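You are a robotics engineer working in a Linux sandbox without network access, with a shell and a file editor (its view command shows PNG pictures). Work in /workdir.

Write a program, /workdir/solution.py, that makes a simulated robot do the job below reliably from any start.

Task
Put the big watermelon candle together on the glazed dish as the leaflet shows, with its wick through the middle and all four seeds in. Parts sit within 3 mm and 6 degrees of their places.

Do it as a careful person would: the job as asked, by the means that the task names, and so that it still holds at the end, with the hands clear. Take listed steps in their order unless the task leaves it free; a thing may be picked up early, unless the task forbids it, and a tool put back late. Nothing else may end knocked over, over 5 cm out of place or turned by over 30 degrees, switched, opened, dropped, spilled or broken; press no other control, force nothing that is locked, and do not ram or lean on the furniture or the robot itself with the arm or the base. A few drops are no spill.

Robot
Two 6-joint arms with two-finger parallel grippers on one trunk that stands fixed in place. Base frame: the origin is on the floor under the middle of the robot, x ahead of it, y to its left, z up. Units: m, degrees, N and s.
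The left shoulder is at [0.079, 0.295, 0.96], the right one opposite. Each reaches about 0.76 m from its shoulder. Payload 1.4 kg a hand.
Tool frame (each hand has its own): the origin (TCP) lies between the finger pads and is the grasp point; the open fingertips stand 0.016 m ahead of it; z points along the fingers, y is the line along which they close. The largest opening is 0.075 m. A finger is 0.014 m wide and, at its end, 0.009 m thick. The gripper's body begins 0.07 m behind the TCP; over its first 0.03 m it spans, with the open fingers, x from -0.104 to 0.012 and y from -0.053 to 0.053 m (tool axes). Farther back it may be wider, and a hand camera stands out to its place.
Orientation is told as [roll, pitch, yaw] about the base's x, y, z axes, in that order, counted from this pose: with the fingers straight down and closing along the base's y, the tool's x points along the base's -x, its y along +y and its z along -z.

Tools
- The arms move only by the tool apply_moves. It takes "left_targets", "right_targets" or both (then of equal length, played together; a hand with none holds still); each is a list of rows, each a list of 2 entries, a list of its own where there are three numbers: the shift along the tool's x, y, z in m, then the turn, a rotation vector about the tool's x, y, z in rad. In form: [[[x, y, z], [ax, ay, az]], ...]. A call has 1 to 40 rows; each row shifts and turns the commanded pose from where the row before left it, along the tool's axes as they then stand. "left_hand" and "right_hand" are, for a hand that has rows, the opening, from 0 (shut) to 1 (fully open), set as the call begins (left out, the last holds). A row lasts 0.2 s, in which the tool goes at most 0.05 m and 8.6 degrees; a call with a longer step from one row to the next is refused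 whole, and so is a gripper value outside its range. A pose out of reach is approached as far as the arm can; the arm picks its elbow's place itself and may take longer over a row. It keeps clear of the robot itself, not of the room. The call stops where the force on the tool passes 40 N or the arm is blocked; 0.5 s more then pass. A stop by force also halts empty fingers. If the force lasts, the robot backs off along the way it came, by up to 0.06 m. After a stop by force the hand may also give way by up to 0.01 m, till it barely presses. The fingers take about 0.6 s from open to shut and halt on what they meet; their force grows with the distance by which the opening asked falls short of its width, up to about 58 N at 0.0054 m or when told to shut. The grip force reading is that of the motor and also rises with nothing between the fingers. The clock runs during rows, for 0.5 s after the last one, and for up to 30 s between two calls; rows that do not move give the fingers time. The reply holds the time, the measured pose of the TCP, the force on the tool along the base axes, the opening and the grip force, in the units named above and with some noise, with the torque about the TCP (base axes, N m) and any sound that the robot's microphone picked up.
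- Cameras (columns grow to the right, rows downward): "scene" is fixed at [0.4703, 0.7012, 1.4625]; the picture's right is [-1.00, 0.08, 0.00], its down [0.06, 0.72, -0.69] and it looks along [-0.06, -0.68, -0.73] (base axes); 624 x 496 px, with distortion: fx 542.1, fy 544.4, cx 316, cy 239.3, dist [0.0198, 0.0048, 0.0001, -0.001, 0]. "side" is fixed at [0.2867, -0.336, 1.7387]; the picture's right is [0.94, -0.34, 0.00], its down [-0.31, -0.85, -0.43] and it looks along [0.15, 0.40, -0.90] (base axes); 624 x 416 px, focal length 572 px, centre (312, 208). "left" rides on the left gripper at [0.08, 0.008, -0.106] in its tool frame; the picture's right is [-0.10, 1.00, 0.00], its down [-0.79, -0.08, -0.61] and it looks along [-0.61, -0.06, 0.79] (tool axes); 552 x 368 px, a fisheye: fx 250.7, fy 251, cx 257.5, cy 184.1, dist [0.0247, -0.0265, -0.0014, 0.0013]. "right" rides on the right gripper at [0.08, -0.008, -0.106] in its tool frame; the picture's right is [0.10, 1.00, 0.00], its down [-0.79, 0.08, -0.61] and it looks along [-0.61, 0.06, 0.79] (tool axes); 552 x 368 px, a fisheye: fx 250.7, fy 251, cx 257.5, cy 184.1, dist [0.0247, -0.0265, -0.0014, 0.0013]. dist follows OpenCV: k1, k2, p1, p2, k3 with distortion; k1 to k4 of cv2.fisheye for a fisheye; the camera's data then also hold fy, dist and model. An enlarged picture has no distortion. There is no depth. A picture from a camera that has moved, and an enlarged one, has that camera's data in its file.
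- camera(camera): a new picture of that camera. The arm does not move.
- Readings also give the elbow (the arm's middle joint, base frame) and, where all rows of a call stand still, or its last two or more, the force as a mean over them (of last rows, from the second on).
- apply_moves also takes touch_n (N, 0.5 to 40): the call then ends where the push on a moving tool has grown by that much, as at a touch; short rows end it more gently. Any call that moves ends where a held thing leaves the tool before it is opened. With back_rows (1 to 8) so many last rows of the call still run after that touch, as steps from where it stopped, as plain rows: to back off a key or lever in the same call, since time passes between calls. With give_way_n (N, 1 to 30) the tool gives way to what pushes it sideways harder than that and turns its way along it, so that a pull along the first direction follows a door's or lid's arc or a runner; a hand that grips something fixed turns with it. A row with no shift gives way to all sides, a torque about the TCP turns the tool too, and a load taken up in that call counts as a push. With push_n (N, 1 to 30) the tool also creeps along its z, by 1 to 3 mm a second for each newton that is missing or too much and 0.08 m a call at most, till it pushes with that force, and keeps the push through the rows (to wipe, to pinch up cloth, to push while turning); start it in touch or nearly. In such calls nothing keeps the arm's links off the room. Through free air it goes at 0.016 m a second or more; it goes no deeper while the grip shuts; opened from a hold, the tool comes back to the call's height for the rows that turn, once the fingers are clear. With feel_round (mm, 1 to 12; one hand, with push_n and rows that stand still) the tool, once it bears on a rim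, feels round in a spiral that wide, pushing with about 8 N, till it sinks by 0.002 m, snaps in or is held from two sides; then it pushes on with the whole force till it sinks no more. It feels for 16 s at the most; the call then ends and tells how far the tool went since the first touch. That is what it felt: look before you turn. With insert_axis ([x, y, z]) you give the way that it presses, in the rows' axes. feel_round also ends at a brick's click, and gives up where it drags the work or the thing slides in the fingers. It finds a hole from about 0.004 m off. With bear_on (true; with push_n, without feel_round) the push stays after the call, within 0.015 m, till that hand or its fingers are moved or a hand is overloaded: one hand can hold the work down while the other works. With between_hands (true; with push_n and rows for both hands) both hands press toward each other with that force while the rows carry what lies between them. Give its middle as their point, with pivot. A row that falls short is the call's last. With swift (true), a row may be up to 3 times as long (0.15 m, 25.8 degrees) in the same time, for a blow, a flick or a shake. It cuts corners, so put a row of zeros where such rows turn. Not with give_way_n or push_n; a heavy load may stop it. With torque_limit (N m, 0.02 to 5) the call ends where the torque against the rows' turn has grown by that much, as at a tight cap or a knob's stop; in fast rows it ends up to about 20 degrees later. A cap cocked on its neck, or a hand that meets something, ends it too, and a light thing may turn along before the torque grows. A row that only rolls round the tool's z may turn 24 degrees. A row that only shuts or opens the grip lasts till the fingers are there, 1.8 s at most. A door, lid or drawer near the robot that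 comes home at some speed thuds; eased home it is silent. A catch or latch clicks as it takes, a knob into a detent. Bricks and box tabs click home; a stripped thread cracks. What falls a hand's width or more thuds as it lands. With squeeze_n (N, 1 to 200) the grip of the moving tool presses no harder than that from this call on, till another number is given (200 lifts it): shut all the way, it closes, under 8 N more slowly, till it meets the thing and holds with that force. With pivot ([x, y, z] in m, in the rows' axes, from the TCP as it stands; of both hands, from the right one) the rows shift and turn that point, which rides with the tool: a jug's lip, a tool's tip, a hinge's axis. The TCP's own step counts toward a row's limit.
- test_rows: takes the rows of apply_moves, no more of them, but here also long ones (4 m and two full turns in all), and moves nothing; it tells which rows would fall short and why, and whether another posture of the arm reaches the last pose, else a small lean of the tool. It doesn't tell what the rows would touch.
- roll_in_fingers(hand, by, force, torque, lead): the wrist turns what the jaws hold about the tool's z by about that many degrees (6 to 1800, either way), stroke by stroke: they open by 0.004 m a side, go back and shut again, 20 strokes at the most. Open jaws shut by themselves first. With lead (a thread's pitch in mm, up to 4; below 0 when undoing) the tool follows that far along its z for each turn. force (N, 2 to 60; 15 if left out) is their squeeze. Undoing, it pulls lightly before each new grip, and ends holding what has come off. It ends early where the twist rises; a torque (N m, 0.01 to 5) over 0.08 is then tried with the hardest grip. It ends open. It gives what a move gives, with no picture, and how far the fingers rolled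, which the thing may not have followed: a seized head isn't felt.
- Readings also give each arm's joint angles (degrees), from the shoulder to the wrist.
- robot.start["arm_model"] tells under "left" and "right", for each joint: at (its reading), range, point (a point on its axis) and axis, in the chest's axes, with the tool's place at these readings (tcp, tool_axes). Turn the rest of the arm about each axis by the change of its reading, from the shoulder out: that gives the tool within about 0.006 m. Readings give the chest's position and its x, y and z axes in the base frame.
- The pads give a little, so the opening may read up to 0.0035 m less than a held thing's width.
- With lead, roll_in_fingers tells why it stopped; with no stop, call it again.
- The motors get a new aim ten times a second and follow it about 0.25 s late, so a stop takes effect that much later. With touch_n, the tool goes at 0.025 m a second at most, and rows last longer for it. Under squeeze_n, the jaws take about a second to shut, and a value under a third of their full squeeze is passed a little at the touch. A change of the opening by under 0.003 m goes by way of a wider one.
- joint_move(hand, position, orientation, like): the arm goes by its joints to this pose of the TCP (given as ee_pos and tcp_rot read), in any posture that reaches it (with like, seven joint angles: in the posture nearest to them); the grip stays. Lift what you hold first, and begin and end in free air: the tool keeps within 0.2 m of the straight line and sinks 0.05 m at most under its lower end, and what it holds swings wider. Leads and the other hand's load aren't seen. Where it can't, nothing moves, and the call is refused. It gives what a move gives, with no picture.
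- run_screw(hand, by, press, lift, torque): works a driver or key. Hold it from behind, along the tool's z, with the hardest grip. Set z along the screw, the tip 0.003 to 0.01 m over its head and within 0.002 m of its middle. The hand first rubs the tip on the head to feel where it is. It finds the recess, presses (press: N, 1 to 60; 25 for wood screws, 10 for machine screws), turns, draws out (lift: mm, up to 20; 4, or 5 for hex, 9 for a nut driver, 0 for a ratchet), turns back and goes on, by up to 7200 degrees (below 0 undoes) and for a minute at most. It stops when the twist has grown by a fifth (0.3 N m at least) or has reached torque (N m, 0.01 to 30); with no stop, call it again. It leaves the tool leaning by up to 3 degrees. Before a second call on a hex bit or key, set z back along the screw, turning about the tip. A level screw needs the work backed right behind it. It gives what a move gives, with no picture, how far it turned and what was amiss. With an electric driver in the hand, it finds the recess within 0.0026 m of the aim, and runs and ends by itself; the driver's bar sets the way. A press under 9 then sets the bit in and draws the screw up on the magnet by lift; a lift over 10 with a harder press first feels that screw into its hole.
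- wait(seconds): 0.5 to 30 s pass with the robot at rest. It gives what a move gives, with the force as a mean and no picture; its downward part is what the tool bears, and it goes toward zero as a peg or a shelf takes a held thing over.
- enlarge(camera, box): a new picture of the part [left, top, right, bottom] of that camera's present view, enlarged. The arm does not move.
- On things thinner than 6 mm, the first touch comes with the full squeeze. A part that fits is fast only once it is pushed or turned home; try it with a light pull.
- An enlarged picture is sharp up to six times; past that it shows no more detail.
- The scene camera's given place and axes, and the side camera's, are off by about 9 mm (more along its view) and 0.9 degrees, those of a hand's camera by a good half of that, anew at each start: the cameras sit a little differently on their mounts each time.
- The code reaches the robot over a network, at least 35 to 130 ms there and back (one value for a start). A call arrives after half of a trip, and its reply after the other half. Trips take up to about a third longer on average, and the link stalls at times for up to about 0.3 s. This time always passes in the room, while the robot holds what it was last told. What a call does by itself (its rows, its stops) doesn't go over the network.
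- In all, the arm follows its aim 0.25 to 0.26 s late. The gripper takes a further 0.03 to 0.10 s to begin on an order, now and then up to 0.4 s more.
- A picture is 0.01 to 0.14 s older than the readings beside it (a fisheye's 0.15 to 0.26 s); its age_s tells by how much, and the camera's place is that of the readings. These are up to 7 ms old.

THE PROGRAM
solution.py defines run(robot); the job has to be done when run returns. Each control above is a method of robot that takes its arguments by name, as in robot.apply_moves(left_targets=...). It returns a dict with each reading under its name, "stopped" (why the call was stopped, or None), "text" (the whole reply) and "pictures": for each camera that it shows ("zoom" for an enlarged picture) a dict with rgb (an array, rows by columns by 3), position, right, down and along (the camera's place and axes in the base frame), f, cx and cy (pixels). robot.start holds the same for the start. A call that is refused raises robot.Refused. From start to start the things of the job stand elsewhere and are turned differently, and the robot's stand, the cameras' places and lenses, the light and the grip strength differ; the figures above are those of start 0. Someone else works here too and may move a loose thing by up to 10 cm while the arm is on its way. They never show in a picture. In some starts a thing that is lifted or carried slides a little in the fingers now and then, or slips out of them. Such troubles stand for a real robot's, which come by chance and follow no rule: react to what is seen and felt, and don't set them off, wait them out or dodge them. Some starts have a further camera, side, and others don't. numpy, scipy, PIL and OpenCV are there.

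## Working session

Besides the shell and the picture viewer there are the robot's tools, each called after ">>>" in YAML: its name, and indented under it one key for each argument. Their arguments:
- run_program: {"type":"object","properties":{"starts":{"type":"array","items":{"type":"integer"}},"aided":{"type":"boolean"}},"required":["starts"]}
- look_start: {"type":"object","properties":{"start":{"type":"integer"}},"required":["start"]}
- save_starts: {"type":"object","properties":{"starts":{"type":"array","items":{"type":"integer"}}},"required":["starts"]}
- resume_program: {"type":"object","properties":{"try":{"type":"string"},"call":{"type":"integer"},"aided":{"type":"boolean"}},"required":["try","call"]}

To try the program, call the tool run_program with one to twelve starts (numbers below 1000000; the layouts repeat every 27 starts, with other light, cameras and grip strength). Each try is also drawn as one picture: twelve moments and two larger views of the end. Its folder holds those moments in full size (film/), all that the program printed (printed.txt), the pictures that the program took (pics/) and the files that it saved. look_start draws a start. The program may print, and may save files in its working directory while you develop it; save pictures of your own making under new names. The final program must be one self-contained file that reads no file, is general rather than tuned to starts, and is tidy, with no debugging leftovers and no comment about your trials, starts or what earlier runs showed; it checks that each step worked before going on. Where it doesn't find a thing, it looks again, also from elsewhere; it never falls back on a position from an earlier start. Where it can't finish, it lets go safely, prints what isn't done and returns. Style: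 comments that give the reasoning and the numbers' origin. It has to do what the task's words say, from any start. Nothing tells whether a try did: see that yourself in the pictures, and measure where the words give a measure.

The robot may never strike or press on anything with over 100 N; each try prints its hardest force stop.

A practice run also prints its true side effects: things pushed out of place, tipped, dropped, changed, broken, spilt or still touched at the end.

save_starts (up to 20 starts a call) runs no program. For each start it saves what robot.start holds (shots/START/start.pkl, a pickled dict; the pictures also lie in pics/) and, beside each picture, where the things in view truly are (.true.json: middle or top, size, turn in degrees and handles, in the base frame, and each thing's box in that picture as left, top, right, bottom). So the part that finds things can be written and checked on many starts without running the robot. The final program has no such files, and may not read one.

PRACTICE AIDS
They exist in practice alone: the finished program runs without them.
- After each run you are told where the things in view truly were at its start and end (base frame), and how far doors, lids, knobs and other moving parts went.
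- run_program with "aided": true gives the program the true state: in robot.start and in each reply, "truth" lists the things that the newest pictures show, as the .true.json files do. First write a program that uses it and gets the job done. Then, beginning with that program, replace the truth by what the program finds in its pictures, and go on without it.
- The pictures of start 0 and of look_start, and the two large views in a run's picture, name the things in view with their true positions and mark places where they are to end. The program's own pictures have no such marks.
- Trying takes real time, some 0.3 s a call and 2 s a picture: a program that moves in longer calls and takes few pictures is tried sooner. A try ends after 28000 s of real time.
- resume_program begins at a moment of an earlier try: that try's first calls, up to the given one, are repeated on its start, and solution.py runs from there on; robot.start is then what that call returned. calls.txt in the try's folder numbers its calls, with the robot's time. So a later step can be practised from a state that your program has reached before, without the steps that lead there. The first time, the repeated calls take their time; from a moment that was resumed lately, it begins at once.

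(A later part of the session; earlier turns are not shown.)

```bash
cd /workdir && cat src/d_*.py src/e_*.py
```

```text
# ---------------------------------------------------------------------------------------------
# An arm: its true pose from its readings, and moves that make up for its joints' friction
# ---------------------------------------------------------------------------------------------

class Calibration:
    """Learns from pictures of the board how an arm's true pose differs from the one read.

    The unknowns are the six joints' zeros, the shoulder's pose, the tool's pose on the wrist,
    and how much each joint sags as it turns. USUAL and SPREAD are their means and standard
    deviations on this kind of robot.
    """

    UNITS = np.array([DEG] * 6 + ([MM] * 3 + [DEG] * 3) * 2 + [0.01] * 6)
    USUAL = UNITS * [0, 0, 0.5, 0, 0, 0, 0, 0, -7.6, 0, -0.95, 0, -1.1, 0, -4.5, 0, -0.15, 0,
                     -0.12, 0, -0.68, -0.77, -1.06, 0]
    SPREAD = UNITS * [1, 1, 1, 2.8, 2.8, 3.2, 18, 18, 6, 0.4, 0.5, 0.2, 0.8, 0.8, 0.6, 0.15, 0.15,
                      0.2, 0.2, 0.3, 0.3, 0.3, 0.3, 0.2]
    USUAL_JOINTS = np.array([0, 0.6, 1.3, 1.0, 0, 0])  # the sag is counted from here
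    LEFT_OVER = np.array([0.45 * MM] * 3 + [0.08 * DEG] * 3)  # what the unknowns don't explain

    def __init__(self, hand, mount):
        self.hand, self.mount = hand, mount
        self.sights = []
        self.errors, self.covariance = self.USUAL, np.diag(self.SPREAD ** 2)
        self.terms = self._terms(self.errors)

    def _terms(self, errors):
        root = shift(*arm_root(self.hand))
        return (errors[:6] - errors[18:] * self.USUAL_JOINTS, 1 + errors[18:],
                root @ offset(errors[6:12]) @ inverse(root), offset(errors[12:18]))

    def tool(self, q, errors=None):
        zeros, gains, shoulder, wrist = self.terms if errors is None else self._terms(errors)
        return shoulder @ tool_at(self.hand, q * gains + zeros) @ wrist

    def joints(self, tool):
        zeros, gains, shoulder, wrist = self.terms
        q = joints_for(self.hand, inverse(shoulder) @ tool @ inverse(wrist))
        return None if q is None else (q - zeros) / gains

    def _linear(self, q):
        """How the camera's pose goes with the unknowns, and its covariance beyond them."""
        slopes = jacobian(lambda errors: self.tool(q, errors) @ self.mount, self.errors)
        lever = np.eye(6)
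        lever[:3, 3:] = np.cross(np.eye(3), self.tool(q)[:3, :3] @ self.mount[:3, 3]).T
        return slopes, lever @ np.diag(self.LEFT_OVER ** 2) @ lever.T

    def doubt(self, q):
        """The covariance of the camera's pose at these readings."""
        slopes, noise = self._linear(q)
        return slopes @ self.covariance @ slopes.T + noise

    def add(self, q, camera, information):
        """Takes in that the camera was seen to be at this pose; odd sights come to count less."""
        self.sights.append((q, camera, information))
        linear = [self._linear(sight[0]) for sight in self.sights]
        for round_no in range(3):
            weight = np.diag(self.SPREAD ** -2)
            pull = weight @ (self.USUAL - self.errors)
            for (q, camera, information), (slopes, noise) in zip(self.sights, linear):
                miss = gap(self.tool(q) @ self.mount, camera)
                trust = information @ np.linalg.inv(np.eye(6) + noise @ information)
                if round_no:
                    trust = trust / (1 + miss @ trust @ miss / 30)
                weight = weight + slopes.T @ trust @ slopes
                pull = pull + slopes.T @ trust @ miss
            self.covariance = np.linalg.inv(weight)
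            self.errors = self.errors + self.covariance @ pull
            self.terms = self._terms(self.errors)


class Arm:
    # A joint moves only while its command leads it by so much, upward or downward (friction
    # over stiffness), and then comes to rest with this scatter.
    LEADS = np.array([[0.5, 1.35, 0.95, 1.1, 1.0, 0.8], [-0.5, -1.9, -1.1, -1.3, -1.0, -0.8]]) * DEG
    SCATTER = np.array([0.1, 0.14, 0.15, 0.18, 0.1, 0.1]) * DEG
    RUN_UP = 0.7 * DEG  # over less than this, a joint either sticks or jumps too far
    BACKLASH = np.array([0.03, 0.0, 0.0, 0.07, 0.06, 0.04]) * DEG  # to either side
    JOINT_SETS = [list(joints) for count in range(1, 7)
                  for joints in itertools.combinations(range(6), count)]

    def __init__(self, robot, hand):
        self.robot, self.hand = robot, hand
        self.aim = self._read_tool(robot.start)  # the commanded pose, from which rows go on
        self.q = joints_for(hand, self.aim)      # the motors' angles
        self.links = self.q                      # the same less the backlash
        self.leads = self.LEADS.copy()
        self.opening = robot.start[hand + "_gripper_width"]
        self.angles = robot.start[hand + "_joint angles"]
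        self.lens = robot.start["pictures"][hand]
        self.calibration = Calibration(hand, inverse(self.aim) @ camera_pose(self.lens))
        self.grey = np.full(3, 135.0)  # the board's colour in this camera
        self.held, self.in_hand = None, None  # the part held, and its pose in the tool's frame
        self.empty_below = 0.0                # the opening that tells that the part is gone

    def _read_tool(self, reply):
        pose = shift(*reply[self.hand + "_ee_pos"])
        pose[:3, :3] = Rotation.from_euler("xyz", reply[self.hand + "_tcp_rot"], True).as_matrix()
        return pose @ FINGERS_DOWN

    @property
    def tool(self):
        return self.calibration.tool(self.links)

    @property
    def camera(self):
        return self.tool @ self.calibration.mount

    # Moving

    def _call(self, rows, **options):
        self._take(self.robot.apply_moves(**{self.hand + "_targets": rows}, **options))

    def _take(self, reply):
        self.angles = reply[self.hand + "_joint angles"]
        q = joints_for(self.hand, self._read_tool(reply))
        self.q = self.q if q is None else q
        self.links = np.clip(self.links, self.q - self.BACKLASH, self.q + self.BACKLASH)
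        self.opening = reply[self.hand + "_gripper_width"]
        if reply["stopped"]:
            self.aim = self._read_tool(reply)  # after a stop, rows go on from where the tool is
        if self.held and self.opening < self.empty_below:
            part = self.drop()
            raise Trouble(f"the {part.shape.name} slipped out of the fingers")
        if reply["stopped"]:
            raise Trouble(f"the {self.hand} arm was stopped: {reply['stopped']}")

    def drop(self):
        """Notes that the part has left the fingers and is somewhere below."""
        part, self.held = self.held, None
        part.pose, part.lost = self.tool @ self.in_hand, True
        return part

    def _command(self, commands):
        """Sends joint commands as rows, within the limits of a row and of a call."""
        poses = [self.aim]
        for q in commands:
            last, pose = poses[-1], tool_at(self.hand, q)
            step = gap(last, pose)
            count = 1 + int(max(length(step[:3]) / 0.048, length(step[3:]) / (8.3 * DEG)))
            poses += [nudged(last, step * k / count) for k in range(1, count + 1)]
        for first in range(1, len(poses), 40):
            rows = []
            for pose in poses[first:first + 40]:
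                # Rounded here as the robot would, so that both keep the same aim.
                step = np.round(gap(np.eye(4), inverse(self.aim) @ pose), 4)
                self.aim = self.aim @ offset(step)
                rows.append([step[:3].tolist(), step[3:].tolist()])
            self._call(rows)

    def _leg(self, start, end, shares):
        """Commands from start to end that lead every joint the way that it turns."""
        way = np.sign(end - start) * (np.abs(end - start) > 1e-5)
        lead = self.leads.mean(0) + way * (self.leads[0] - self.leads[1]) / 2
        return [start + share * (end - start) + lead for share in [0, *shares, 1]]

    def _land(self, commands, start, end, learning):
        """Lets the arm catch up and takes the lead off. The miss tells what the leads now are."""
        self._command(commands + [commands[-1], end + self.leads.mean(0)])
        for joint in np.flatnonzero(np.abs(end - start) > 0.9 * self.RUN_UP):
            miss = np.clip(end[joint] - self.q[joint], -0.6 * DEG, 0.6 * DEG)
            self.leads[:, joint] += learning * miss * np.roll([1, 0.4], int(end[joint] < start[joint]))
        self.leads = np.clip(self.leads, self.LEADS - 1 * DEG, self.LEADS + 1 * DEG)

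    def take_aim(self):
        """Sets the command anew, as the aim kept here drifts from the robot's over many rows."""
        pose = tool_at(self.hand, self.q)
        angles = Rotation.from_matrix((pose @ FINGERS_DOWN)[:3, :3]).as_euler("xyz", True)
        order = {"ee_pos": pose[:3, 3].round(4).tolist(), "tcp_rot": angles.round(1).tolist()}
        try:
            reply = self.robot.joint_move(hand=self.hand, position=order["ee_pos"],
                                          orientation=order["tcp_rot"], like=self.angles)
        except self.robot.Refused:
            return
        self.aim = self._read_tool({f"{self.hand}_{name}": value for name, value in order.items()})
        self._take(reply)

    def glide(self, end):
        """A move by the joints at some 0.13 m or 28 degrees a second, eased at both ends."""
        start = self.q
        step = gap(tool_at(self.hand, start), tool_at(self.hand, end))
        count = 3 + int(max(length(step[:3]) / 0.026, np.abs(end - start).max() / (5.5 * DEG),
                            length(step[3:]) / (5.5 * DEG)))
        speeds = np.minimum(1.0, np.minimum(0.4 * np.arange(1, count + 1),
                                            0.15 * 2.5 ** np.arange(count)[::-1]))
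        self._land(self._leg(start, end, np.cumsum(speeds) / speeds.sum()), start, end, 0.15)

    def joints(self, goal):
        q = self.calibration.joints(goal)
        if q is None or (q < JOINT_LOW).any() or (q > JOINT_HIGH).any():
            raise Trouble(f"the {self.hand} arm does not reach")
        return q

    def miss(self, goal, point, tolerance):
        """How far a point of the tool, and its turn, are off the goal, in tolerances."""
        return length(gap(self.tool @ shift(*point), goal @ shift(*point)) / tolerance)

    def step(self, goal, point, tolerance, free=True):
        """A short, straight move with the joints that promise the least miss.

        Each joint that moves adds its scatter, so those with little to mend are left at rest.
        In free air, a joint with only a little to do first goes back for a run-up.
        """
        wanted = self.joints(goal) - self.links
        slopes = jacobian(lambda q: self.calibration.tool(q) @ shift(*point), self.links + wanted)
        lifts, slopes = slopes[2], slopes / tolerance[:, None]
        scatter = (self.SCATTER * length(slopes.T)) ** 2
        best, turns = math.inf, None
        for joints in self.JOINT_SETS:
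            these = np.linalg.lstsq(slopes[:, joints], slopes @ wanted, rcond=None)[0]
            left = np.sum((slopes[:, joints] @ these - slopes @ wanted) ** 2) + scatter[joints].sum()
            if left < best:
                best, turns = left, np.zeros(6)
                turns[joints] = these
        short = (turns != 0) & (np.abs(turns) < self.RUN_UP) & free
        # A run-up that changes the height starts from above.
        way = np.where(short & (np.abs(lifts) > 0.12), -np.sign(lifts), np.sign(turns))
        end = np.where(turns != 0, self.links + turns + way * self.BACKLASH, self.q)
        start = np.where(short, end - way * self.RUN_UP, self.q)
        commands = self._leg(self.q, start, [1]) if short.any() else []
        if short.any():
            self.links = np.where(short, start, self.links)
        # Joints land best when they slow down to under a degree a second.
        left, farthest = [0.0], max(np.abs(end - start).max(), 1e-6)
        while left[0] < farthest:
            left.insert(0, left[0] + np.clip(0.35 * left[0], 0.16 * DEG, 1.5 * DEG))
        commands += self._leg(start, end, 1 - np.array(left[1:]) / farthest)
        self._land(commands, start, end, 0.35 if free else 0.0)

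    def settle(self, goal, point, tolerance, tries=7):
        """Steps toward the goal till the miss is within the tolerance, eased with each try."""
        for done in range(tries):
            if self.miss(goal, point, tolerance) < 1 + 0.1 * done:
                return
            self.step(goal, point, tolerance)
        if self.miss(goal, point, tolerance) > 2.5:
            raise Trouble(f"the {self.hand} arm does not come to its aim")

    def rise(self, height):
        """Straight up from among things, so without run-ups."""
        self.step(raised(self.tool, height), (0, 0, FINGER_TIP), tolerance_of(0.7, 4, 2), free=False)

    def open_to(self, width, squeeze=200.0):
        still = [[0.0] * 3, [0.0] * 3]
        self._call([still] * 3, squeeze_n=squeeze,
                   **{self.hand + "_hand": min(1.0, width / MAX_OPENING)})

    # Seeing

    def _picture(self, data, masked=True):
        solids = gripper_solids(self.opening) if masked else []
        return Picture(data, self.camera, self.grey).without(
            [carry(self.tool, solid) for solid in solids], 0.6 * MM)

    def look(self):
        return self._picture(self.robot.camera(camera=self.hand)["pictures"][self.hand])

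    def zoom(self, points, margin, masked=True):
        """An enlarged picture of a square of the view that takes in the points."""
        view = Picture(self.lens, self.camera, self.grey)
        pixels = np.clip(view.pixels(points), 0, view.size)
        low, high = pixels.min(0), pixels.max(0)
        side = (high - low).max() + 2 * margin * view.scale_at(np.mean(points, 0))
        side = int(np.clip(side, 92, 360))  # at 92 pixels it is enlarged the full six times
        corner = np.clip((low + high - side) / 2, 0, view.size - side).astype(int)
        reply = self.robot.enlarge(camera=self.hand, box=corner.tolist() + (corner + side).tolist())
        return self._picture(reply["pictures"]["zoom"], masked)


def tolerance_of(across, height, turn):
    """Six tolerances or standard deviations from millimetres and degrees."""
    return np.array([across * MM] * 2 + [height * MM] + [turn * DEG] * 3)
# ---------------------------------------------------------------------------------------------
# What stands where
# ---------------------------------------------------------------------------------------------

PARKING = {hand: shift(0.28, 0.38 * side, 1.0) @ tool_turn(0, 8 * DEG) for hand, side in SIDE.items()}
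CHEST_FRONT = 0.11


class Part:
    def __init__(self, shape, pose):
        self.shape, self.pose = shape, pose
        self.base = None      # the part that it sits on, once it is in the candle
        self.checked = False  # whether the pose has been measured, not only spotted
        self.lost = False     # whether it is no longer at the pose
        self.pockets_known = False

    @property
    def solid(self):
        return carry(self.pose, self.shape.solid)

    @property
    def middle(self):
        return carry(self.pose, self.shape.middle)

    @property
    def top(self):
        return self.solid[:, 2].max()

    def is_in(self, other):
        return self.base is not None and (self.base is other or self.base.is_in(other))

    def posts(self):
        """Upright cylinders that cover it: x, y, radius and top."""
        shape = self.shape
        radius = 2 * MM if shape is WICK else shape.radius
        if self.lost:  # anywhere within the 10 cm by which it may have been moved
            return [(*self.middle[:2], radius + 0.1, BOARD_TOP + max(shape.height, 2 * radius))]
        if is_upright(self.pose):
            return [(*carry(self.pose, [0, 0, shape.height])[:2], radius, self.top)]
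        axis = carry(self.pose, np.linspace([0, 0, 0], [0, 0, shape.height], 7))
        return [(x, y, radius, min(z + radius, self.top)) for x, y, z in axis]


def is_upright(pose):
    """A part across the board's edge leans by some degrees; one that has fallen, by far more."""
    return tilt_of(pose) < 15 * DEG


def beyond(sideways, upward):
    """The distance to a block, from those to its side and its top; below zero inside."""
    return (np.hypot(np.maximum(sideways, 0), np.maximum(upward, 0))
            + np.minimum(np.maximum(sideways, upward), 0))


class Room:
    def __init__(self, board):
        self.board = board                            # the middle of the board's top
        self.leaflet = shift(*board + [LEAFLET_FOOT, 0, TABLE_TOP - BOARD_TOP])  # its foot's line
        self.dish = Part(DISH, shift(*board + DISH_ON_BOARD))
        self.parts = [self.dish]

    def level_at(self, points):
        """The height of the board or the table under the points."""
        on_board = (np.abs(points[..., :2] - self.board[:2]) < BOARD_HALF).all(-1)
        return np.where(on_board, BOARD_TOP, TABLE_TOP)

    def posts(self, but=None, lost=True):
        return np.array([post for part in self.parts if part is not but and (lost or not part.lost)
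                         for post in part.posts()])

    def off_rack(self, points):
        corners = RACK_SOLID[:, :2] + self.board[:2]
        return np.maximum(corners.min(0) - points[..., :2], points[..., :2] - corners.max(0)).max(-1)

    def bright_lines(self):
        """Solids round the furniture's edges that shine like a wick."""
        (x, y), thin = BOARD_HALF, np.array([-2.5, 2.5]) * MM
        rim = [box(side * x + thin, (low, low + y / 2), thin) for side in (1, -1)
               for low in np.arange(-2, 2) * y / 2]
        rim += [box((-x, x), side * y + thin, thin) for side in (1, -1)]
        foot = [box((-LEAFLET_LIP, 0.002), (low, low + 0.14), (0, 0.008)) for low in np.arange(-2, 2) * 0.14]
        return ([solid + self.board for solid in rim + [RACK_SOLID]]
                + [carry(self.leaflet, solid) for solid in foot])

    def clearance(self, points, posts):
        """Each point's distance to the furniture, the robot's chest and the posts."""
        local, z = points - self.board, points[:, 2]
        x, y, up = carry(inverse(self.leaflet), points).T
        off_leaflet = np.maximum(up * math.cos(LEAFLET_SLOPE)
                                 - (x + LEAFLET_LIP) * math.sin(LEAFLET_SLOPE),
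                                 np.abs(y) - LEAFLET_HALF)
        off_posts = beyond(length(points[:, None, :2] - posts[:, :2]) - posts[:, 2],
                           z[:, None] - posts[:, 3])
        return np.minimum.reduce([
            z - TABLE_TOP, beyond((np.abs(local[:, :2]) - BOARD_HALF).max(1), local[:, 2]),
            beyond(self.off_rack(points), local[:, 2] - RACK_SOLID[:, 2].max()), off_leaflet,
            local[:, 1] - TABLE_RIGHT, points[:, 0] - CHEST_FRONT, off_posts.min(1)])

    def free_places(self, part):
        """Well spread places on the board with room for the part and the fingers round it."""
        reach = part.shape.radius if is_upright(part.pose) else part.shape.height / 2 + 0.01
        limit = BOARD_HALF - reach - 0.012
        places = box(*(np.arange(-half, half, 0.012) for half in limit), (0,)) + self.board
        posts = self.posts(but=part)
        room = np.minimum((length(places[:, None, :2] - posts[:, :2]) - posts[:, 2]).min(1),
                          self.off_rack(places) + 0.01)
        places = places[room > reach + 0.024]
        far = [length(places[:, :2] - arm_root(hand)[:2]) for hand in SIDE]
        # Some that both arms reach, and some at each arm's best distance.
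        chosen = []
        for cost, count in ((np.maximum(*far), 4), (abs(far[0] - 0.38), 2), (abs(far[1] - 0.38), 2)):
            cost = cost + 0.1 * length(places - part.middle)
            for _ in range(count):
                apart = [i for i in np.argsort(cost)
                         if all(length(places[i] - other) > 0.05 for other in chosen)]
                chosen += [places[i] for i in apart[:1]]
        return chosen
```

```bash
cd /workdir && cat src/f_*.py src/g_*.py
```

```text
# ---------------------------------------------------------------------------------------------
# Choosing holds and ways
# ---------------------------------------------------------------------------------------------

HEADINGS = np.arange(24) * 15 * DEG
PITCH_STEP, STEEPEST = 7.5 * DEG, 54 * DEG
FINGER_ROOM = 8 * MM  # between each open finger and the part
LET_GO = 4 * MM       # how far each finger opens to let go
HOVER = 12 * MM       # how far the fingertips stay over a part while the camera checks it


def lowest_tip(tool):
    return carry(tool, box((-TIP_HALF_WIDTH, TIP_HALF_WIDTH), (0,), (FINGER_TIP,)))[:, 2].min()


def standing_at(place, turn, shape):
    """The pose with this attitude in which the shape rests with its middle over the place."""
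    pose = turn.copy()
    pose[:3, 3] = place - carry(turn, shape.middle) + turn[:3, 3]
    return raised(pose, place[2] - carry(pose, shape.solid)[:, 2].min())


def is_parked(arm):
    return length(gap(arm.tool, PARKING[arm.hand])[:3]) < 0.06


class Hold:
    """A way to hold a part. Only an exact hold leaves it so that it can go into the candle."""

    def __init__(self, arm, grip, width, style, exact, cost):
        self.arm, self.grip, self.width = arm, grip, width  # grip: the tool in the part's frame
        self.style, self.exact, self.cost = style, exact, cost
        self.opening = min(MAX_OPENING, width + 2 * FINGER_ROOM)


class Planner:
    """Weighs moves in the room as it stands, leaving out the part that is to be moved."""

    DETOUR = 5.0  # what putting a part down on the way costs, in the units of strain()

    def __init__(self, room, arms, part=None):
        self.room, self.arms, self.part = room, arms, part
        self.posts = room.posts(but=part)
        self.known = {}

    def clearance(self, arm, tool, opening, load=None):
        """The least distance of the gripper, and the points of its load, from anything."""
        middles, radii = gripper_balls(opening)
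        if load is not None:
            middles, radii = np.vstack([middles, load]), np.append(radii, np.zeros(len(load)))
        middles = carry(tool, middles)
        other = carry(PARKING["left" if arm.hand == "right" else "right"], [-0.02, 0, -0.1])
        off_other = length(middles - other) - 0.15
        return (np.minimum(self.room.clearance(middles, self.posts), off_other) - radii).min()

    @staticmethod
    def joint_strain(arm, tool):
        """Grows toward the joints' limits and a straight elbow, where leads find no room."""
        q = arm.calibration.joints(tool)
        if q is None:
            return math.inf
        margins = np.minimum(q - JOINT_LOW, JOINT_HIGH - q) / DEG - [0, 0, 12, 0, 0, 0]
        if margins.min() < 4:
            return math.inf
        return np.sum((np.maximum(0, [12, 12, 28, 12, 12, 12] - margins) / [6, 6, 14, 6, 6, 6]) ** 2)

    def strain(self, arm, tool, opening, rise):
        """The cost of coming down by the rise to this pose; 1 is a small drawback."""
        key = (arm.hand, round(opening, 3), round(rise, 2), (np.round(tool, 4) + 0.0).tobytes())
            cost = self.joint_strain(arm, tool)
            if cost < math.inf:
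                cost = max(cost, self.joint_strain(arm, raised(tool, rise + 0.005)))
            if cost < math.inf:
                # The pose itself may be tight by design; a little higher it should not be.
                tight, above = (self.clearance(arm, raised(tool, up), opening) for up in (0, 5 * MM))
                lean = math.acos(min(1.0, -tool[2, 2]))
                cost += ((max(0, 5 * MM - above) / (2 * MM)) ** 2 + (lean / (28 * DEG)) ** 2
                         if tight > 0 else math.inf)
            self.known[key] = cost

    # Holds

    @staticmethod
    def grip(heading, pitch, point, tip_height, lean=0.0):
        """The tool's pose in a part's frame with the pads on the line up from the point."""
        tool = tool_turn(heading, pitch)
        # The fingertips lean toward the part's axis.
        tool = nudged(tool, np.append(np.zeros(3), lean * np.cross(UP, unit(point))))
        # The middle of the pad's area on the part moves to its back edge as the tool leans.
        tool[:3, 3] = point - carry(tool, [3 * MM * math.sin(pitch), 0, 12.5 * MM])
        return raised(tool, tip_height - lowest_tip(tool))

    def _grips(self, shape, pose):
        """Grips across the part's axis: the grip, its width, its style, and if it is exact."""
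        upright = is_upright(pose)
        if upright:
            headings = HEADINGS - (bearing(pose[:, 0]) if shape.is_round else 0)
            depths = [shape.depth]
        else:  # the fingers close along the one level line across the axis
            level = np.cross(UP, pose[:3, 2]) @ pose[:3, :3]
            headings = bearing(level) + np.array([-90, 90]) * DEG
            depths = [k * shape.depth for k in (1, 2, 3) if k * shape.depth < 0.65 * shape.height]
        for heading, notch in itertools.product(headings, range(-20, 21)):
            turn = tool_turn(heading, notch * PITCH_STEP)
            if (pose @ turn)[2, 2] > -math.cos(STEEPEST):
                continue
            exact = upright and (shape.is_round or abs(turn[1, 1]) > 0.99)
            for side, (point, width) in enumerate(shape.grips(turn[:3, 1])):
                for depth in depths:
                    yield (self.grip(heading, notch * PITCH_STEP, point, shape.height - depth,
                                     shape.lean), width, (notch, side), exact)

    def _rough_grips(self, shape, pose):
        """Grips at the middle of a fallen part from any side, only to bring it nearer."""
        solid = carry(pose, shape.solid)
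        for heading, notch in itertools.product(HEADINGS[::2], range(7)):
            closing = tool_turn(heading, 0)[:3, 1]
            across, middle = solid @ closing, carry(pose, shape.middle)
            if shape is not WICK and np.ptp(across) < MAX_OPENING - 12 * MM:
                middle += closing * ((across.max() + across.min()) / 2 - middle @ closing)
                tool = self.grip(heading, notch * PITCH_STEP, middle, middle[2] - 6 * MM)
                yield inverse(pose) @ tool, np.ptp(across), None, False

    def holds(self, shape, pose, only_exact=False):
        """The holds that can be taken of a shape at this pose, the best first."""
        grips = list(self._grips(shape, pose))
        if not is_upright(pose):
            grips += self._rough_grips(shape, pose)
        top, holds = carry(pose, shape.solid)[:, 2].max(), []
        for grip, width, style, exact in grips:
            if only_exact and not exact:
                continue
            tool, cost = pose @ grip, 0.0 if exact else 1.0 if style else 3.0
            if not is_upright(pose):
                # Low things are taken with the fingertips just over the ground.
                lift = self.room.level_at(tool[:3, 3]) + 1 * MM - lowest_tip(tool)
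                if lift > 6 * MM:
                    continue
                tool, cost = raised(tool, max(lift, 0)), cost + max(lift, 0) / (3 * MM)
            for arm in self.arms:
                hold = Hold(arm, inverse(pose) @ tool, width, style, exact, cost)
                hold.cost += self.strain(arm, tool, hold.opening, top + HOVER - lowest_tip(tool))
                if hold.cost < math.inf:
                    holds.append(hold)
        holds.sort(key=lambda hold: hold.cost)
        if shape.is_round and is_upright(pose):  # here the headings differ in little but their cost
            seen = collections.Counter()
            holds = [hold for hold in holds if not seen.update([(hold.arm, hold.style)])
                     and seen[hold.arm, hold.style] <= 2]
        return holds

    # Transfers

    def _best(self, holds, ends, rise, weight=1.0, limit=math.inf):
        """The cheapest (cost, hold, end) of the holds and the (pose, cost) ends."""
        best = (limit, None, None)
        for hold, (end, cost) in itertools.product(holds, ends):
            cost += hold.cost
            if cost < best[0]:
                cost += weight * self.strain(hold.arm, end @ hold.grip, hold.width + 2 * LET_GO, rise)
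                if cost < best[0]:
                    best = (cost, hold, end)
        return best

    def finish(self, pose, goals, rise):
        """Straight into the candle, where strain counts double as it needs the finest aim."""
        holds = self.holds(self.part.shape, pose, only_exact=True) if is_upright(pose) else []
        return self._best(holds, goals(pose), rise, 2.0)

    def _turned(self, place, attitude):
        return [standing_at(place, spin("z", turn) @ attitude, self.part.shape) for turn in HEADINGS]

    @staticmethod
    def _tilted(pose, tilt):
        """The pose's attitude, tipped in its own upright plane till it has the tilt."""
        axis = unit(np.cross(UP, pose[:3, 2]))
        return nudged(pose, np.append(np.zeros(3), axis * (tilt - tilt_of(pose))))

    def _erect(self, pose, place):
        holds = [hold for hold in self.holds(self.part.shape, pose) if hold.style]
        return self._best(holds, [(end, 0) for end in self._turned(place, self._tilted(pose, 0))], HOVER)

    def transfer(self, goals, rise):
        """The next move of the part: the hold, the pose to take it to, and if that is a goal.

        goals(pose) lists the (pose, cost) ends in the candle for the part at that pose, which are
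        come down to by the rise. A part that no single hold takes there, or only a poor one, is
        first put down where it can be taken better.
        """
        shape, pose = self.part.shape, self.part.pose
        cost, hold, end = self.finish(pose, goals, rise)
        if cost < self.DETOUR + 3:
            return hold, end, True
        holds, places, ends = self.holds(shape, pose), self.room.free_places(self.part), []
        for place in places:
            onward = None
            for stop in self._turned(place, self._tilted(pose, 0)):
                if onward is None or not shape.is_round:
                    onward = self.finish(stop, goals, rise)[0]
                # Where the candle is not reached from there either, a further stop will follow.
                ends.append((stop, self.DETOUR + min(onward, 30 + 20 * length(place - self.room.board))))
        detour = self._best([each for each in holds if each.style], ends, HOVER, limit=cost)
        if detour[1] is None and hold is None and not is_upright(pose):
            # It can't be stood up from where it is: lay it down where and how it can be.
            lying = self._tilted(pose, shape.lying_tilt(pose))
            ends = [(stop, self._erect(stop, place)[0]) for place in places[::2]
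                    for stop in self._turned(place, lying)[::2]]
            detour = self._best(holds, ends, HOVER)
        if detour[1] is not None:
            return detour[1], detour[2], False
        if hold is None:
            raise Trouble(f"there is no way to take the {shape.name}")
        return hold, end, True

    def aside(self, arm):
        """Where the part in the arm's fingers is best put down, as it is or standing."""
        shape, pose = self.part.shape, arm.tool @ arm.in_hand
        hold = Hold(arm, inverse(arm.in_hand), arm.opening, None, False, 0.0)
        attitudes = [(self._tilted(pose, 0), 0), (self._tilted(pose, shape.lying_tilt(pose)), 20)]
        ends = [(end, cost) for place in self.room.free_places(self.part)
                for attitude, cost in attitudes for end in self._turned(place, attitude)]
        end = self._best([hold], ends, HOVER)[2]
        if end is None:
            raise Trouble(f"there is no place to put the {shape.name} down")
        return end

    # Ways

    def viewpoints(self, point, distance, count):
        """Arms and poses that look at a point from different sides, the easiest first.

        With the point on the tool's axis, the camera sees it clear of the fingers.
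        """
        options = []
        for arm, heading, pitch in itertools.product(self.arms, HEADINGS[::2], (0, 15, 30, 45, 60)):
            tool = shift(*point) @ tool_turn(heading, pitch * DEG) @ shift(z=-distance)
            cost = self.strain(arm, tool, MAX_OPENING, 0) + 4 * length(gap(arm.tool, tool) * [1, 1, 1, .1, .1, .1])
            if cost < math.inf and self.clearance(arm, tool, MAX_OPENING) > 0.015:
                options.append((cost + is_parked(arm), arm, tool))
        eyes = []
        for _, arm, tool in sorted(options, key=lambda option: option[0]):
            eye = (tool @ arm.calibration.mount)[:3, 3]
            if len(eyes) < count and all(length(eye - other) > 0.1 for other in eyes):
                eyes.append(eye)
                yield arm, tool

    def _via(self, arm, tool, height, pull):
        """The joints for the pose at a height, drawn toward the shoulder as far as is needed."""
        inward = unit((arm_root(arm.hand) - tool[:3, 3]) * [1, 1, 0])
        for more in np.arange(0, 0.12, 0.005):
            via = shift(*inward * (pull + more)) @ raised(tool, height - tool[2, 3])
            if self.joint_strain(arm, via) < math.inf:
                return arm.calibration.joints(via)
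        return None

    def route(self, arm, goal, opening):
        """Joint angles to pass on the lowest way to the goal that keeps 2 cm from everything.

        Low, because a part that slips out of the fingers should not fall far.
        """
        load = None
        if arm.held:
            solid = arm.held.shape.solid
            load = carry(arm.in_hand, solid[::6 if len(solid) > 50 else 1])

        def room_along(start, end):
            shares = np.linspace(0, 1, 2 + int(np.abs(end - start).max() / (2 * DEG)))
            return min(self.clearance(arm, arm.calibration.tool(start + share * (end - start)),
                                      opening, load) for share in shares)

        start, end = arm.links, arm.joints(goal)
        at_start, at_end = room_along(start, start), room_along(end, end)
        if np.abs(end - start).max() < 3 * DEG and room_along(start, end) > 3 * MM:
            return [end]
        if room_along(start, end) > 0.025:
            return [end]
        heights = np.arange(min(arm.tool[2, 3], goal[2, 3]) + 0.015, 1.06, 0.015)
        for pull, height in sorted(itertools.product((0, 0.04, 0.09), heights), key=sum):
            vias = [self._via(arm, tool, max(height, tool[2, 3]), pull) for tool in (arm.tool, goal)]
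            if (vias[0] is not None and vias[1] is not None and room_along(*vias) > 0.02
                    and room_along(start, vias[0]) > min(at_start, 0.01) - 4 * MM
                    and room_along(vias[1], end) > min(at_end, 0.01) - 4 * MM):
                return [q for q, near in zip(vias, (start, end))
                        if np.abs(q - near).max() > 0.5 * DEG] + [end]
        raise Trouble(f"there is no free way for the {arm.hand} arm")


# ---------------------------------------------------------------------------------------------
# Spotting things in wide pictures
# ---------------------------------------------------------------------------------------------

# How a thing shows on a level at some height (mm): its material fills a disc or ring (radii in
# mm), and not the rings beside that. 'usual' is the contrast that it has in good pictures.
Mark = collections.namedtuple("Mark", "material height ring beside usual")
MARKS = {
    DISH: [Mark("teal", 15, (0, 75), [(90, 117)], 0.8)],
    RIND: [Mark("green", 22, (0, 36), [(52, 68)], 0.7)],
    HEART: [Mark("red", 27, (0, 24), [(36, 48)], 0.7)],
    PITH: [Mark("pale", 48, (31, 36), [(20, 28), (39, 47)], 0.2),  # its rim
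           Mark("pale", 30, (0, 26), [(44, 60)], 0.3)],            # fallen
    WICK: [Mark("steel", 1, (4, 8), [(0, 2), (11, 15)], 0.12)],    # its disc round the dark collar
    SEED: [Mark("dark", 9, (0, 4.5), [(11, 16)], 0.6)],
}
FALLEN_DISC = [Mark(material, 8, (0, 3.5), [(9, 14)], 0.3) for material in ("dark", "pale")]
FAINT = 0.25  # of the usual contrast: below this a mark is not worth a closer look


def level_grid(xs, ys, height, cell):
    x, y = np.meshgrid(np.arange(*xs, cell), np.arange(*ys, cell), indexing="ij")
    return np.stack([x, y, np.full_like(x, height)], -1)


def ring_mean(values, weights, inner, outer):
    """The weighted mean over a ring round each cell (radii in cells), and the share weighed."""
    steps = np.arange(-int(outer), int(outer) + 1)
    radius = np.hypot(steps[:, None], steps)
    kernel = ((radius >= inner) & (radius <= outer)).astype(np.float32)
    total, share = (cv2.filter2D(image.astype(np.float32), -1, kernel / kernel.sum(),
                                 borderType=cv2.BORDER_CONSTANT)
                    for image in (values * weights, weights))
    return total / np.maximum(share, 1e-3), share


def votes(pictures, mark, grid):
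    """How well the pictures agree that the mark is at each place; 1 is as well as usual."""
    cell = (grid[1, 0, 0] - grid[0, 0, 0]) / MM
    total, weight = 0.0, 0.15  # a place that is hardly seen gets few votes
    for picture in pictures:
        pixels = picture.pixels(grid)
        match, seen = tone(sample(picture.colours, pixels), mark.material), picture.sees(pixels)
        (within, share), *beside = (ring_mean(match, seen, *np.divide(radii, cell))
                                    for radii in [mark.ring] + mark.beside)
        contrast = (within - np.max([mean for mean, _ in beside], 0)) / mark.usual
        # Near and steep views count most.
        ray = grid - picture.eye
        share = ramp(share, 0.3, 0.8) * (ray[..., 2] / length(ray)) ** 2 * 0.3 / length(ray)
        total, weight = total + share * np.clip(contrast, -0.2, 1.3), weight + share
    return total / weight


def spot_dish(picture):
    """Roughly where a picture shows the dish, anywhere in front of the robot."""
    mark = MARKS[DISH][0]
    grid = level_grid((0.12, 0.72), (-0.40, 0.45), BOARD_TOP + mark.height * MM, 4 * MM)
    score = votes([picture], mark, grid)
    return grid.reshape(-1, 3)[score.argmax()] if score.max() > 0.4 else None


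def spot(room, pictures, mark, count):
    """The best (score, place on the ground) for a mark, apart from what is known to be there."""
    cell = float(np.clip(mark.ring[1] / 12, 1.2, 3.0)) * MM
    grid = room.board + level_grid((TABLE_NEAR - 0.01, LEAFLET_FOOT + 0.04),
                                   (TABLE_RIGHT, TABLE_LEFT), 0, cell)
    grid[..., 2] = room.level_at(grid) + mark.height * MM
    score, found = votes(pictures, mark, grid), []
    places, score = grid[score > FAINT], score[score > FAINT]
    # Nothing lies inside the furniture; this also leaves out the drawings on the leaflet.
    score[room.clearance(places, room.posts(lost=False)) < min(0.3 * mark.height, 3) * MM] = 0
    if mark.material == "dark":  # the rack's holes are dark even with no seed in them
        score[room.off_rack(places) < 0] -= 0.35
    while len(found) < count and score.max(initial=0) > FAINT:
        best = places[score.argmax()]
        found.append((score.max(), best - mark.height * MM * UP))
        score[length(places - best) < mark.beside[-1][0] * 1.2 * MM] = 0
    return found


def fallen_wicks(room, place):
    """The poses in which a wick comes to rest that tips over with its disc at the place."""
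    heading, tilt = np.meshgrid(np.arange(0, 360, 3) * DEG, np.arange(15, 110, 1.5) * DEG, indexing="ij")
    axes = np.stack([np.sin(tilt) * np.cos(heading), np.sin(tilt) * np.sin(heading), np.cos(tilt)], -1)
    feet = place + WICK.DISC * np.sin(tilt)[..., None] * UP
    points = feet[:, :, None] + np.linspace(0.018, WICK.height, 6)[:, None] * axes[:, :, None]
    room_left = room.clearance(points.reshape(-1, 3), room.posts(lost=False)).reshape(points.shape[:-1])
    touch = (room_left.min(-1) < WICK.STICK + 0.5 * MM).argmax(1)
    return np.array([shift(*feet[i, j]) @ spin("z", heading[i, j]) @ spin("y", tilt[i, j])
                     for i, j in enumerate(touch)])


def stick_votes(pictures, poses):
    """Lit from above, a fallen wick is a thin line that is brighter than both its sides."""
    points = poses[:, None, :3, 3] + np.linspace(0.010, 0.064, 19)[:, None] * poses[:, None, :3, 2]
    total, weight = 0.0, 15.0
    for picture in pictures:
        level, pixels = np.log(picture.colours[..., 1] + 0.1), picture.pixels(points)
        across = unit(pixels[:, -1] - pixels[:, 0])[:, None, ::-1] * [1, -1]
        across *= 2.5 + 2 * MM * picture.scale_at(points[0, 0])
        # The brightest pixel nearby is taken, as the poses are only rough.
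        line = sample(cv2.dilate(level, np.ones((3, 3))), pixels) - np.maximum(
            sample(level, pixels + across), sample(level, pixels - across))
        seen = picture.sees(pixels)
        total, weight = total + (np.clip(line / 0.15, -1, 1) * seen).sum(1), weight + seen.sum(1)
    return total / weight


def candidates(room, pictures, shape):
    """Rough poses at which the pictures may show a loose part of this shape, the best first."""
    solids = [part.solid for part in room.parts if part is not room.dish and not part.lost]
    pictures = [picture.without(solids) for picture in pictures]
    found = [(score, shift(*place)) for mark in MARKS[shape]
             for score, place in spot(room, pictures, mark, 6 if shape is SEED else 2)]
    if shape is WICK and all(score < 0.65 for score, _ in found):
        lines = [picture.without(room.bright_lines()) for picture in pictures]
        for score, place in (each for mark in FALLEN_DISC for each in spot(room, pictures, mark, 6)):
            poses = fallen_wicks(room, place)
            scores = stick_votes(lines, poses) * min(1.0, score + 0.3)
            found.append((0.8 * scores.max(), poses[scores.argmax()]))
    return [pose for score, pose in sorted(found, key=lambda pair: -pair[0]) if score > FAINT]
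```

```bash
cd /workdir && cat src/h_*.py src/i_*.py
```

```text
# ---------------------------------------------------------------------------------------------
# Measuring with the hands' cameras
# ---------------------------------------------------------------------------------------------

def covariance_along(frame, spread):
    turn = np.kron(np.eye(2), frame[:3, :3])
    return turn @ np.diag(np.square(spread)) @ turn.T


class Eyes:
    def __init__(self, room):
        self.room = room

    # Calibration

    def find_mount(self, arm):
        """The open fingers show how the camera sits on the hand."""
        tips = np.vstack([FINGER_LINE * [1, side, 1] + [0, side * MAX_OPENING / 2, 0]
                          for side in (1, -1)])[[1, 4, 7, 9, 12, 15]]
        picture = arm.zoom(carry(arm.tool, tips), 8 * MM, masked=False)
        picture.pose = arm.calibration.mount
        fit = Fit([picture], finger_edges, np.eye(4), tolerance_of(4, 4, 0.4), 12 * MM)
        if fit.support > 0.6:
            arm.calibration.mount = inverse(fit.pose) @ arm.calibration.mount
        return fit.support > 0.6

    def find_grey(self, arm, picture):
        """Takes the board's colour as the measure for this camera's colours."""
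        pixels = picture.pixels(level_grid((-0.12, 0.12), (-0.3, 0.3), 0, 0.01) + self.room.board)
        grey = np.median(sample(picture.colours, pixels[picture.sees(pixels)]), 0)
        arm.grey, picture.colours = arm.grey * grey, picture.colours / grey.astype(np.float32)

    def take_bearings(self, arm, picture, links):
        """Finds the camera from the landmarks in a wide picture, and calibrates the arm by it."""
        room, calibration = self.room, arm.calibration
        picture.pose = calibration.tool(links) @ calibration.mount
        doubt = calibration.doubt(links)
        # The landmarks are moved in place of the camera, in a frame that has it at its origin.
        frame = shift(*picture.eye)

        def edges(eye):
            return [edge.moved(inverse(frame) @ pose)
                    for pose, edges_of in ((room.dish.pose, DISH.edges), (shift(*room.board), board_edges))
                    for edge in edges_of(carry(inverse(pose) @ frame, eye))]

        guesses = [frame]
        if not calibration.sights:
            # Readings may be off by 6 degrees. Start from the likeliest pose that brings the dish
            # to where it is seen, and from others along the three ways that then stay most open.
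            dish = spot_dish(picture)
            if dish is None:
                return False
            known, seen = room.dish.middle - picture.eye, unit(dish - picture.eye)
            across = np.linalg.svd(seen[None])[2][1:]
            slopes = np.hstack([across, np.cross(known, across)])
            gain = doubt @ slopes.T @ np.linalg.inv(slopes @ doubt @ slopes.T + np.eye(2) * 1e-5)
            likeliest = -gain @ across @ known
            variances, ways = np.linalg.eigh((doubt - gain @ slopes @ doubt)[3:, 3:])
            guesses = [nudged(frame, likeliest)] + [
                nudged(frame, likeliest + side * np.append(np.cross(known, turn), turn))
                for turn in (ways * np.sqrt(variances)).T for side in (1.4, -1.4)]
        # Three standard deviations of the camera's turn, at the usual 0.3 m, and some more.
        reach = min(0.03, 0.9 * math.sqrt(np.trace(doubt[3:, 3:])) + 3 * MM)
        view = picture.without([part.solid for part in room.parts if part is not room.dish])
        fit = max((Fit([view], edges, guess, doubt, reach) for guess in guesses),
                  key=lambda fit: fit.support)
        if fit.seen < 40 or fit.support < (0.6 if calibration.sights else 0.7):
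            return False
        picture.pose = frame @ inverse(fit.pose) @ picture.pose
        calibration.add(links, picture.pose, fit.information)
        return True

    def find_leaflet(self, pictures):
        """Where its foot runs decides how near to it a part can be taken."""
        room = self.room
        nearest = sorted(pictures, key=lambda picture: length(picture.eye - room.leaflet[:3, 3]))
        fit = Fit([self.unhidden(picture, room.dish) for picture in nearest[:8]], leaflet_edges,
                  room.leaflet, np.array([12 * MM] + [1e-5] * 4 + [2 * DEG]), 22 * MM)
        # If it is not made out, it is taken to be as near as it may be.
        room.leaflet = fit.pose if fit.support > 0.5 else shift(x=-0.02) @ room.leaflet

    # Parts

    def unhidden(self, picture, part):
        """The picture without the other parts that may stand in front of this one."""
        solids = []
        for other in self.room.parts:
            if other is part or other is self.room.dish or other.lost or part.is_in(other):
                continue
            solid = other.solid
            if other.base is not None:  # only what stands out of its base
                solid[:, 2] = np.maximum(solid[:, 2], other.base.top)
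            nearer = length(other.middle - picture.eye) < length(part.middle - picture.eye)
            if (part is self.room.dish or solid[:, 2].min() > part.middle[2]
                    or nearer and other.top > part.pose[2, 3] + 8 * MM):
                solids.append(solid)
        return picture.without(solids)

    def fit(self, part, picture, spread, reach, guess=None):
        """Fits a part to a picture, starting from where it is believed to be."""
        shape, guess = part.shape, part.pose if guess is None else guess
        cover = -math.inf  # the height up to which it is sunk in something
        if part.base is not None and (shape, part.base.shape) != (WICK, PITH):
            cover = part.base.top
        elif shape is SEED and is_upright(guess) and self.room.off_rack(guess[:3, 3]) < 0:
            cover = BOARD_TOP + RACK_SOLID[:, 2].max()

        def edges(eye):
            found = shape.edges(eye) + (shape.pocket_edges() if part.pockets_known else [])
            found = [edge.only(carry(guess, edge.points)[:, 2] > cover + 1.5 * MM) for edge in found]
            return [edge for edge in found if len(edge.points)]

        return Fit([self.unhidden(picture, part)], edges, guess, spread, reach)

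    @staticmethod
    def at_rest(part, across, turn=6.0):
        """How far a part that stands or lies may be from where it is believed to be."""
        upright = is_upright(part.pose)
        if upright and part.shape.is_round and not part.pockets_known:
            turn = 0.01  # nothing shows it
        return np.append(tolerance_of(across, 0.6, 0.5 if upright else 1.2)[:5], turn * DEG)

    def _guesses(self, part):
        """The ways in which a spotted part may stand or lie; the usual ones come first."""
        shape, place = part.shape, part.middle
        place[2] = self.room.level_at(place)
        turns = [spin("z", heading) for heading in HEADINGS[::2]]
        if shape is WICK and not is_upright(part.pose):
            return [[part.pose @ shift(z=along * MM) for along in (0, -5, 5)]]
        upright = [standing_at(place, turn, shape) for turn in turns[:1 if shape.is_round else None]]
        return [upright] + [[standing_at(place, turn @ attitude, shape) for turn in turns]
                            for attitude in shape.fallen]

    def recognise(self, part, picture):
        """Tells whether a spotted part is there, and measures how it stands or lies."""
        shape, best = part.shape, None
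        part.pockets_known = False
        for rank, guesses in enumerate(self._guesses(part)):
            for guess in guesses:
                spread = self.at_rest(Part(shape, guess), 8, 15)
                fit = self.fit(part, picture, spread, min(0.025, 3 * MM + 0.4 * shape.radius), guess)
                fit.support -= 0.04 * min(rank, 2)
                if fit.seen >= 30 and (best is None or fit.support > best.support):
                    best = fit
            if best is not None and best.support > 0.85:
                break
        if best is None or best.support < 0.68:
            return False
        part.pose, part.checked = best.pose, True
        if shape is HEART and is_upright(part.pose):
            self.find_pockets(part, picture)
        return True

    def find_pockets(self, heart, picture):
        """Turns the heart's pose so that its four pockets lie where the picture is darkest."""
        picture = self.unhidden(picture, heart)
        points = np.stack([circle(radius * MM, HEART.height) for radius in (17, 19, 21, 23)])
        pixels = picture.pixels(carry(heart.pose, points))
        red, seen = sample(picture.colours, pixels)[..., 0], picture.sees(pixels)
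        if seen.mean() > 0.5:
            waves = np.exp(4j * np.arctan2(points[..., 1], points[..., 0]))[seen]
            heart.pose = heart.pose @ spin("z", np.angle(np.sum((red[seen].mean() - red[seen]) * waves)) / 4)
            heart.pockets_known = True

    def is_gone(self, part, picture):
        """Whether a wide picture has a good view of a standing part's place, and shows it empty."""
        mark, place = MARKS[part.shape][0], part.pose[:3, 3]
        picture = self.unhidden(picture, part)
        half, ray = mark.beside[-1][1] * MM + 0.004, part.middle - picture.eye
        grid = level_grid((-half, half), (-half, half), mark.height * MM, half / 20) + place
        if (not is_upright(part.pose) or length(ray) > 0.33 or ray[2] > -0.7 * length(ray)
                or picture.sees(picture.pixels(grid)).mean() < 0.75):
            return False
        return votes([picture], mark, grid)[16:25, 16:25].max() < 0.1


# ---------------------------------------------------------------------------------------------
# Taking and putting
# ---------------------------------------------------------------------------------------------

TIPS = (0, 0, FINGER_TIP)
PADS = shift(z=12.5 * MM)  # where the pads bear on a part
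SQUEEZE = {RIND: 25, PITH: 25, WICK: 10, HEART: 25, SEED: 12}


class Hands:
    def __init__(self, room, arms, eyes):
        self.room, self.arms, self.eyes = room, arms, eyes

    def go(self, arm, goal):
        """Takes an arm to a pose in free air; the other arm first gets out of its way."""
        for other in self.arms:
            if other is not arm:
                self.park(other)
        self._travel(arm, goal)

    def park(self, arm):
        if not is_parked(arm):
            self._travel(arm, PARKING[arm.hand])

    def _travel(self, arm, goal):
        for q in Planner(self.room, self.arms, arm.held).route(arm, goal, arm.opening):
            arm.glide(q)

    def look(self, arm):
        """A wide picture. It renews the calibration here, and shows if anything has been moved."""
        picture = arm.look()
        self.eyes.take_bearings(arm, picture, arm.links)
        for part in self.room.parts[1:]:
            if part.base is None and not part.lost and self.eyes.is_gone(part, picture):
                part.lost = True
        return picture

    def views(self, point, distance, count):
        """Brings a hand's camera to look at the point from one side after another."""
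        for arm, tool in Planner(self.room, self.arms).viewpoints(point, distance, count):
            if arm.opening < MAX_OPENING - 5 * MM:
                arm.open_to(MAX_OPENING)
            self.go(arm, tool)
            yield arm

    # Taking

    def _refit(self, part, picture, spread, reach):
        """Measures again a part that is at rest; gives how uncertain its pose then still is."""
        fit = self.eyes.fit(part, picture, spread, reach)
        if fit.support < 0.55:
            part.checked = False
            raise Trouble(f"the {part.shape.name} is not where it was seen")
        part.pose = fit.pose
        return fit.covariance

    def take(self, part, hold):
        arm = hold.arm
        arm.take_aim()
        arm.open_to(hold.opening)
        rise = part.top + HOVER - lowest_tip(part.pose @ hold.grip)
        self.go(arm, raised(part.pose @ hold.grip, rise))
        self.look(arm)
        for other in self.room.parts:
            if other.lost:
                raise Trouble(f"the {other.shape.name} is no longer where it was")
        doubt = self._refit(part, arm.zoom(part.solid, 8 * MM), self.eyes.at_rest(part, 4), 5 * MM)
        arm.settle(raised(part.pose @ hold.grip, rise), TIPS, tolerance_of(3, 8, 3))
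        arm.settle(part.pose @ hold.grip, TIPS, tolerance_of(2.2, 1.5, 2.5))
        doubt += np.diag(tolerance_of(0.6, 0.3, 0.2) ** 2)  # what the short move may hide
        self._refit(part, arm.zoom(part.solid, 6 * MM), doubt, 2.5 * MM)
        arm.settle(part.pose @ hold.grip, TIPS, tolerance_of(2.7, 1.8, 3))
        arm.open_to(0, SQUEEZE[part.shape])
        # The pads give by up to 3.5 mm.
        if not max(0.4 * MM, hold.width - 4.5 * MM) < arm.opening < hold.width + 3 * MM:
            part.checked = False
            raise Trouble(f"the fingers shut to {arm.opening / MM:.1f} mm on the {part.shape.name}")
        # The pads centre and square the part; along them it stays as it was seen.
        off = gap(PADS, inverse(arm.tool) @ part.pose @ hold.grip @ PADS) * [1, 0, 1, 0, 1, 0]
        arm.held, arm.in_hand = part, nudged(PADS, off) @ inverse(hold.grip @ PADS)
        arm.empty_below = max(0.3 * MM, 0.4 * arm.opening)
        part.base = None
        arm.rise(0.02)
        self._check_held(arm, arm.zoom(carry(arm.tool @ arm.in_hand, part.shape.solid), 5 * MM))

    def _check_held(self, arm, picture):
        """Measures how the part lies in the fingers, in which it may slide and swing."""
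        part = arm.held
        part.pose = arm.tool @ arm.in_hand
        # It slides along the pads and swings about them, a rim also across them. The wick's
        # little disc tells its distance too poorly to show a slide.
        pads = arm.tool @ PADS
        slide = 0.1 * MM if part.shape is WICK else 1.5 * MM
        spread = covariance_along(pads, [slide, 0.5 * MM, slide, 2.5 * DEG, 3 * DEG, 1.5 * DEG])
        lever = np.eye(6)
        lever[:3, 3:] = np.cross(np.eye(3), part.pose[:3, 3] - pads[:3, 3]).T
        spread = lever @ spread @ lever.T
        fit = self.eyes.fit(part, picture, spread, 4 * MM)
        if fit.support < 0.7:  # it may have slid much farther than it usually does
            fit = max(fit, self.eyes.fit(part, picture, 16 * spread, 10 * MM), key=lambda f: f.support)
        if fit.support < 0.4:
            raise Trouble(f"the {part.shape.name} is not in the fingers as it was")
        part.pose = fit.pose
        arm.in_hand = inverse(arm.tool) @ fit.pose

    # Putting

    def _line_up(self, arm, seat, height, base):
        """Holds the part over its seat on the base, as one picture shows them both."""
        part, foot = arm.held, arm.in_hand[:3, 3]
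        arm.settle(raised(base.pose @ seat, height) @ inverse(arm.in_hand), foot, tolerance_of(2.5, 3, 2.5))
        part.pose = arm.tool @ arm.in_hand
        picture = arm.zoom(np.vstack([part.solid, base.solid]), 3 * MM)
        self._check_held(arm, picture)
        self._refit(base, picture, self.eyes.at_rest(base, 3), 4 * MM)
        arm.settle(raised(base.pose @ seat, height) @ inverse(arm.in_hand), foot, tolerance_of(0.9, 3, 2))

    def _lower(self, arm, end):
        """Lowers the part till it bears; gives how far over the end it then is.

        The forces read are too rough to feel so light a touch. But the joints are soft: when the
        part bears, the hand stays behind its command, with a newton or two.
        """
        foot, tolerance = arm.in_hand[:3, 3], tolerance_of(0.7, 2, 1.5)
        for _ in range(7):
            before = gap(end, arm.tool @ arm.in_hand)[2]
            height = 10 * MM if before > 20 * MM else min(before - 4 * MM, -1 * MM)
            arm.step(raised(end, height) @ inverse(arm.in_hand), foot, tolerance, free=False)
            after = gap(end, arm.tool @ arm.in_hand)[2]
            if before - after < 1.3 * MM or after < -8 * MM:
                break
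        return after

    def put(self, arm, end, rise, base):
        """Puts the part into the candle, coming down by the rise."""
        part, seat = arm.held, inverse(base.pose) @ end
        self.go(arm, raised(end, rise) @ inverse(arm.in_hand))
        for _ in range(3):
            # The wick's foot is seen against the floor that it is to stand on only when near it.
            for height in (rise, 10 * MM) if part.shape is WICK else (rise,):
                self._line_up(arm, seat, height, base)
            # Whatever a part can catch on is 5 mm or more over its seat; the wick may have slid.
            short = self._lower(arm, base.pose @ seat)
            if short < (12 if part.shape is WICK else 3.5) * MM:
                part.base = base
                self.let_go(arm, base.pose @ seat)
                return
            arm.rise(rise - short)
        raise Trouble(f"the {part.shape.name} stops {short / MM:.0f} mm short of its place")

    def put_down(self, arm, end):
        part = arm.held
        self.go(arm, raised(end, HOVER) @ inverse(arm.in_hand))
        arm.settle(raised(end, HOVER) @ inverse(arm.in_hand), arm.in_hand[:3, 3], tolerance_of(4, 4, 2.5))
        self._lower(arm, end)
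        part.checked = False
        self.let_go(arm, end)

    def let_go(self, arm, pose):
        part, arm.held = arm.held, None
        part.pose = pose
        self.withdraw(arm, part.top)

    def withdraw(self, arm, top):
        """Opens the fingers a little, and rises till they are over the height."""
        arm.open_to(arm.opening + 2 * LET_GO + 1 * MM)
        for _ in range(3):
            if lowest_tip(arm.tool) < top + HOVER / 2:
                arm.rise(top + HOVER - lowest_tip(arm.tool))
```

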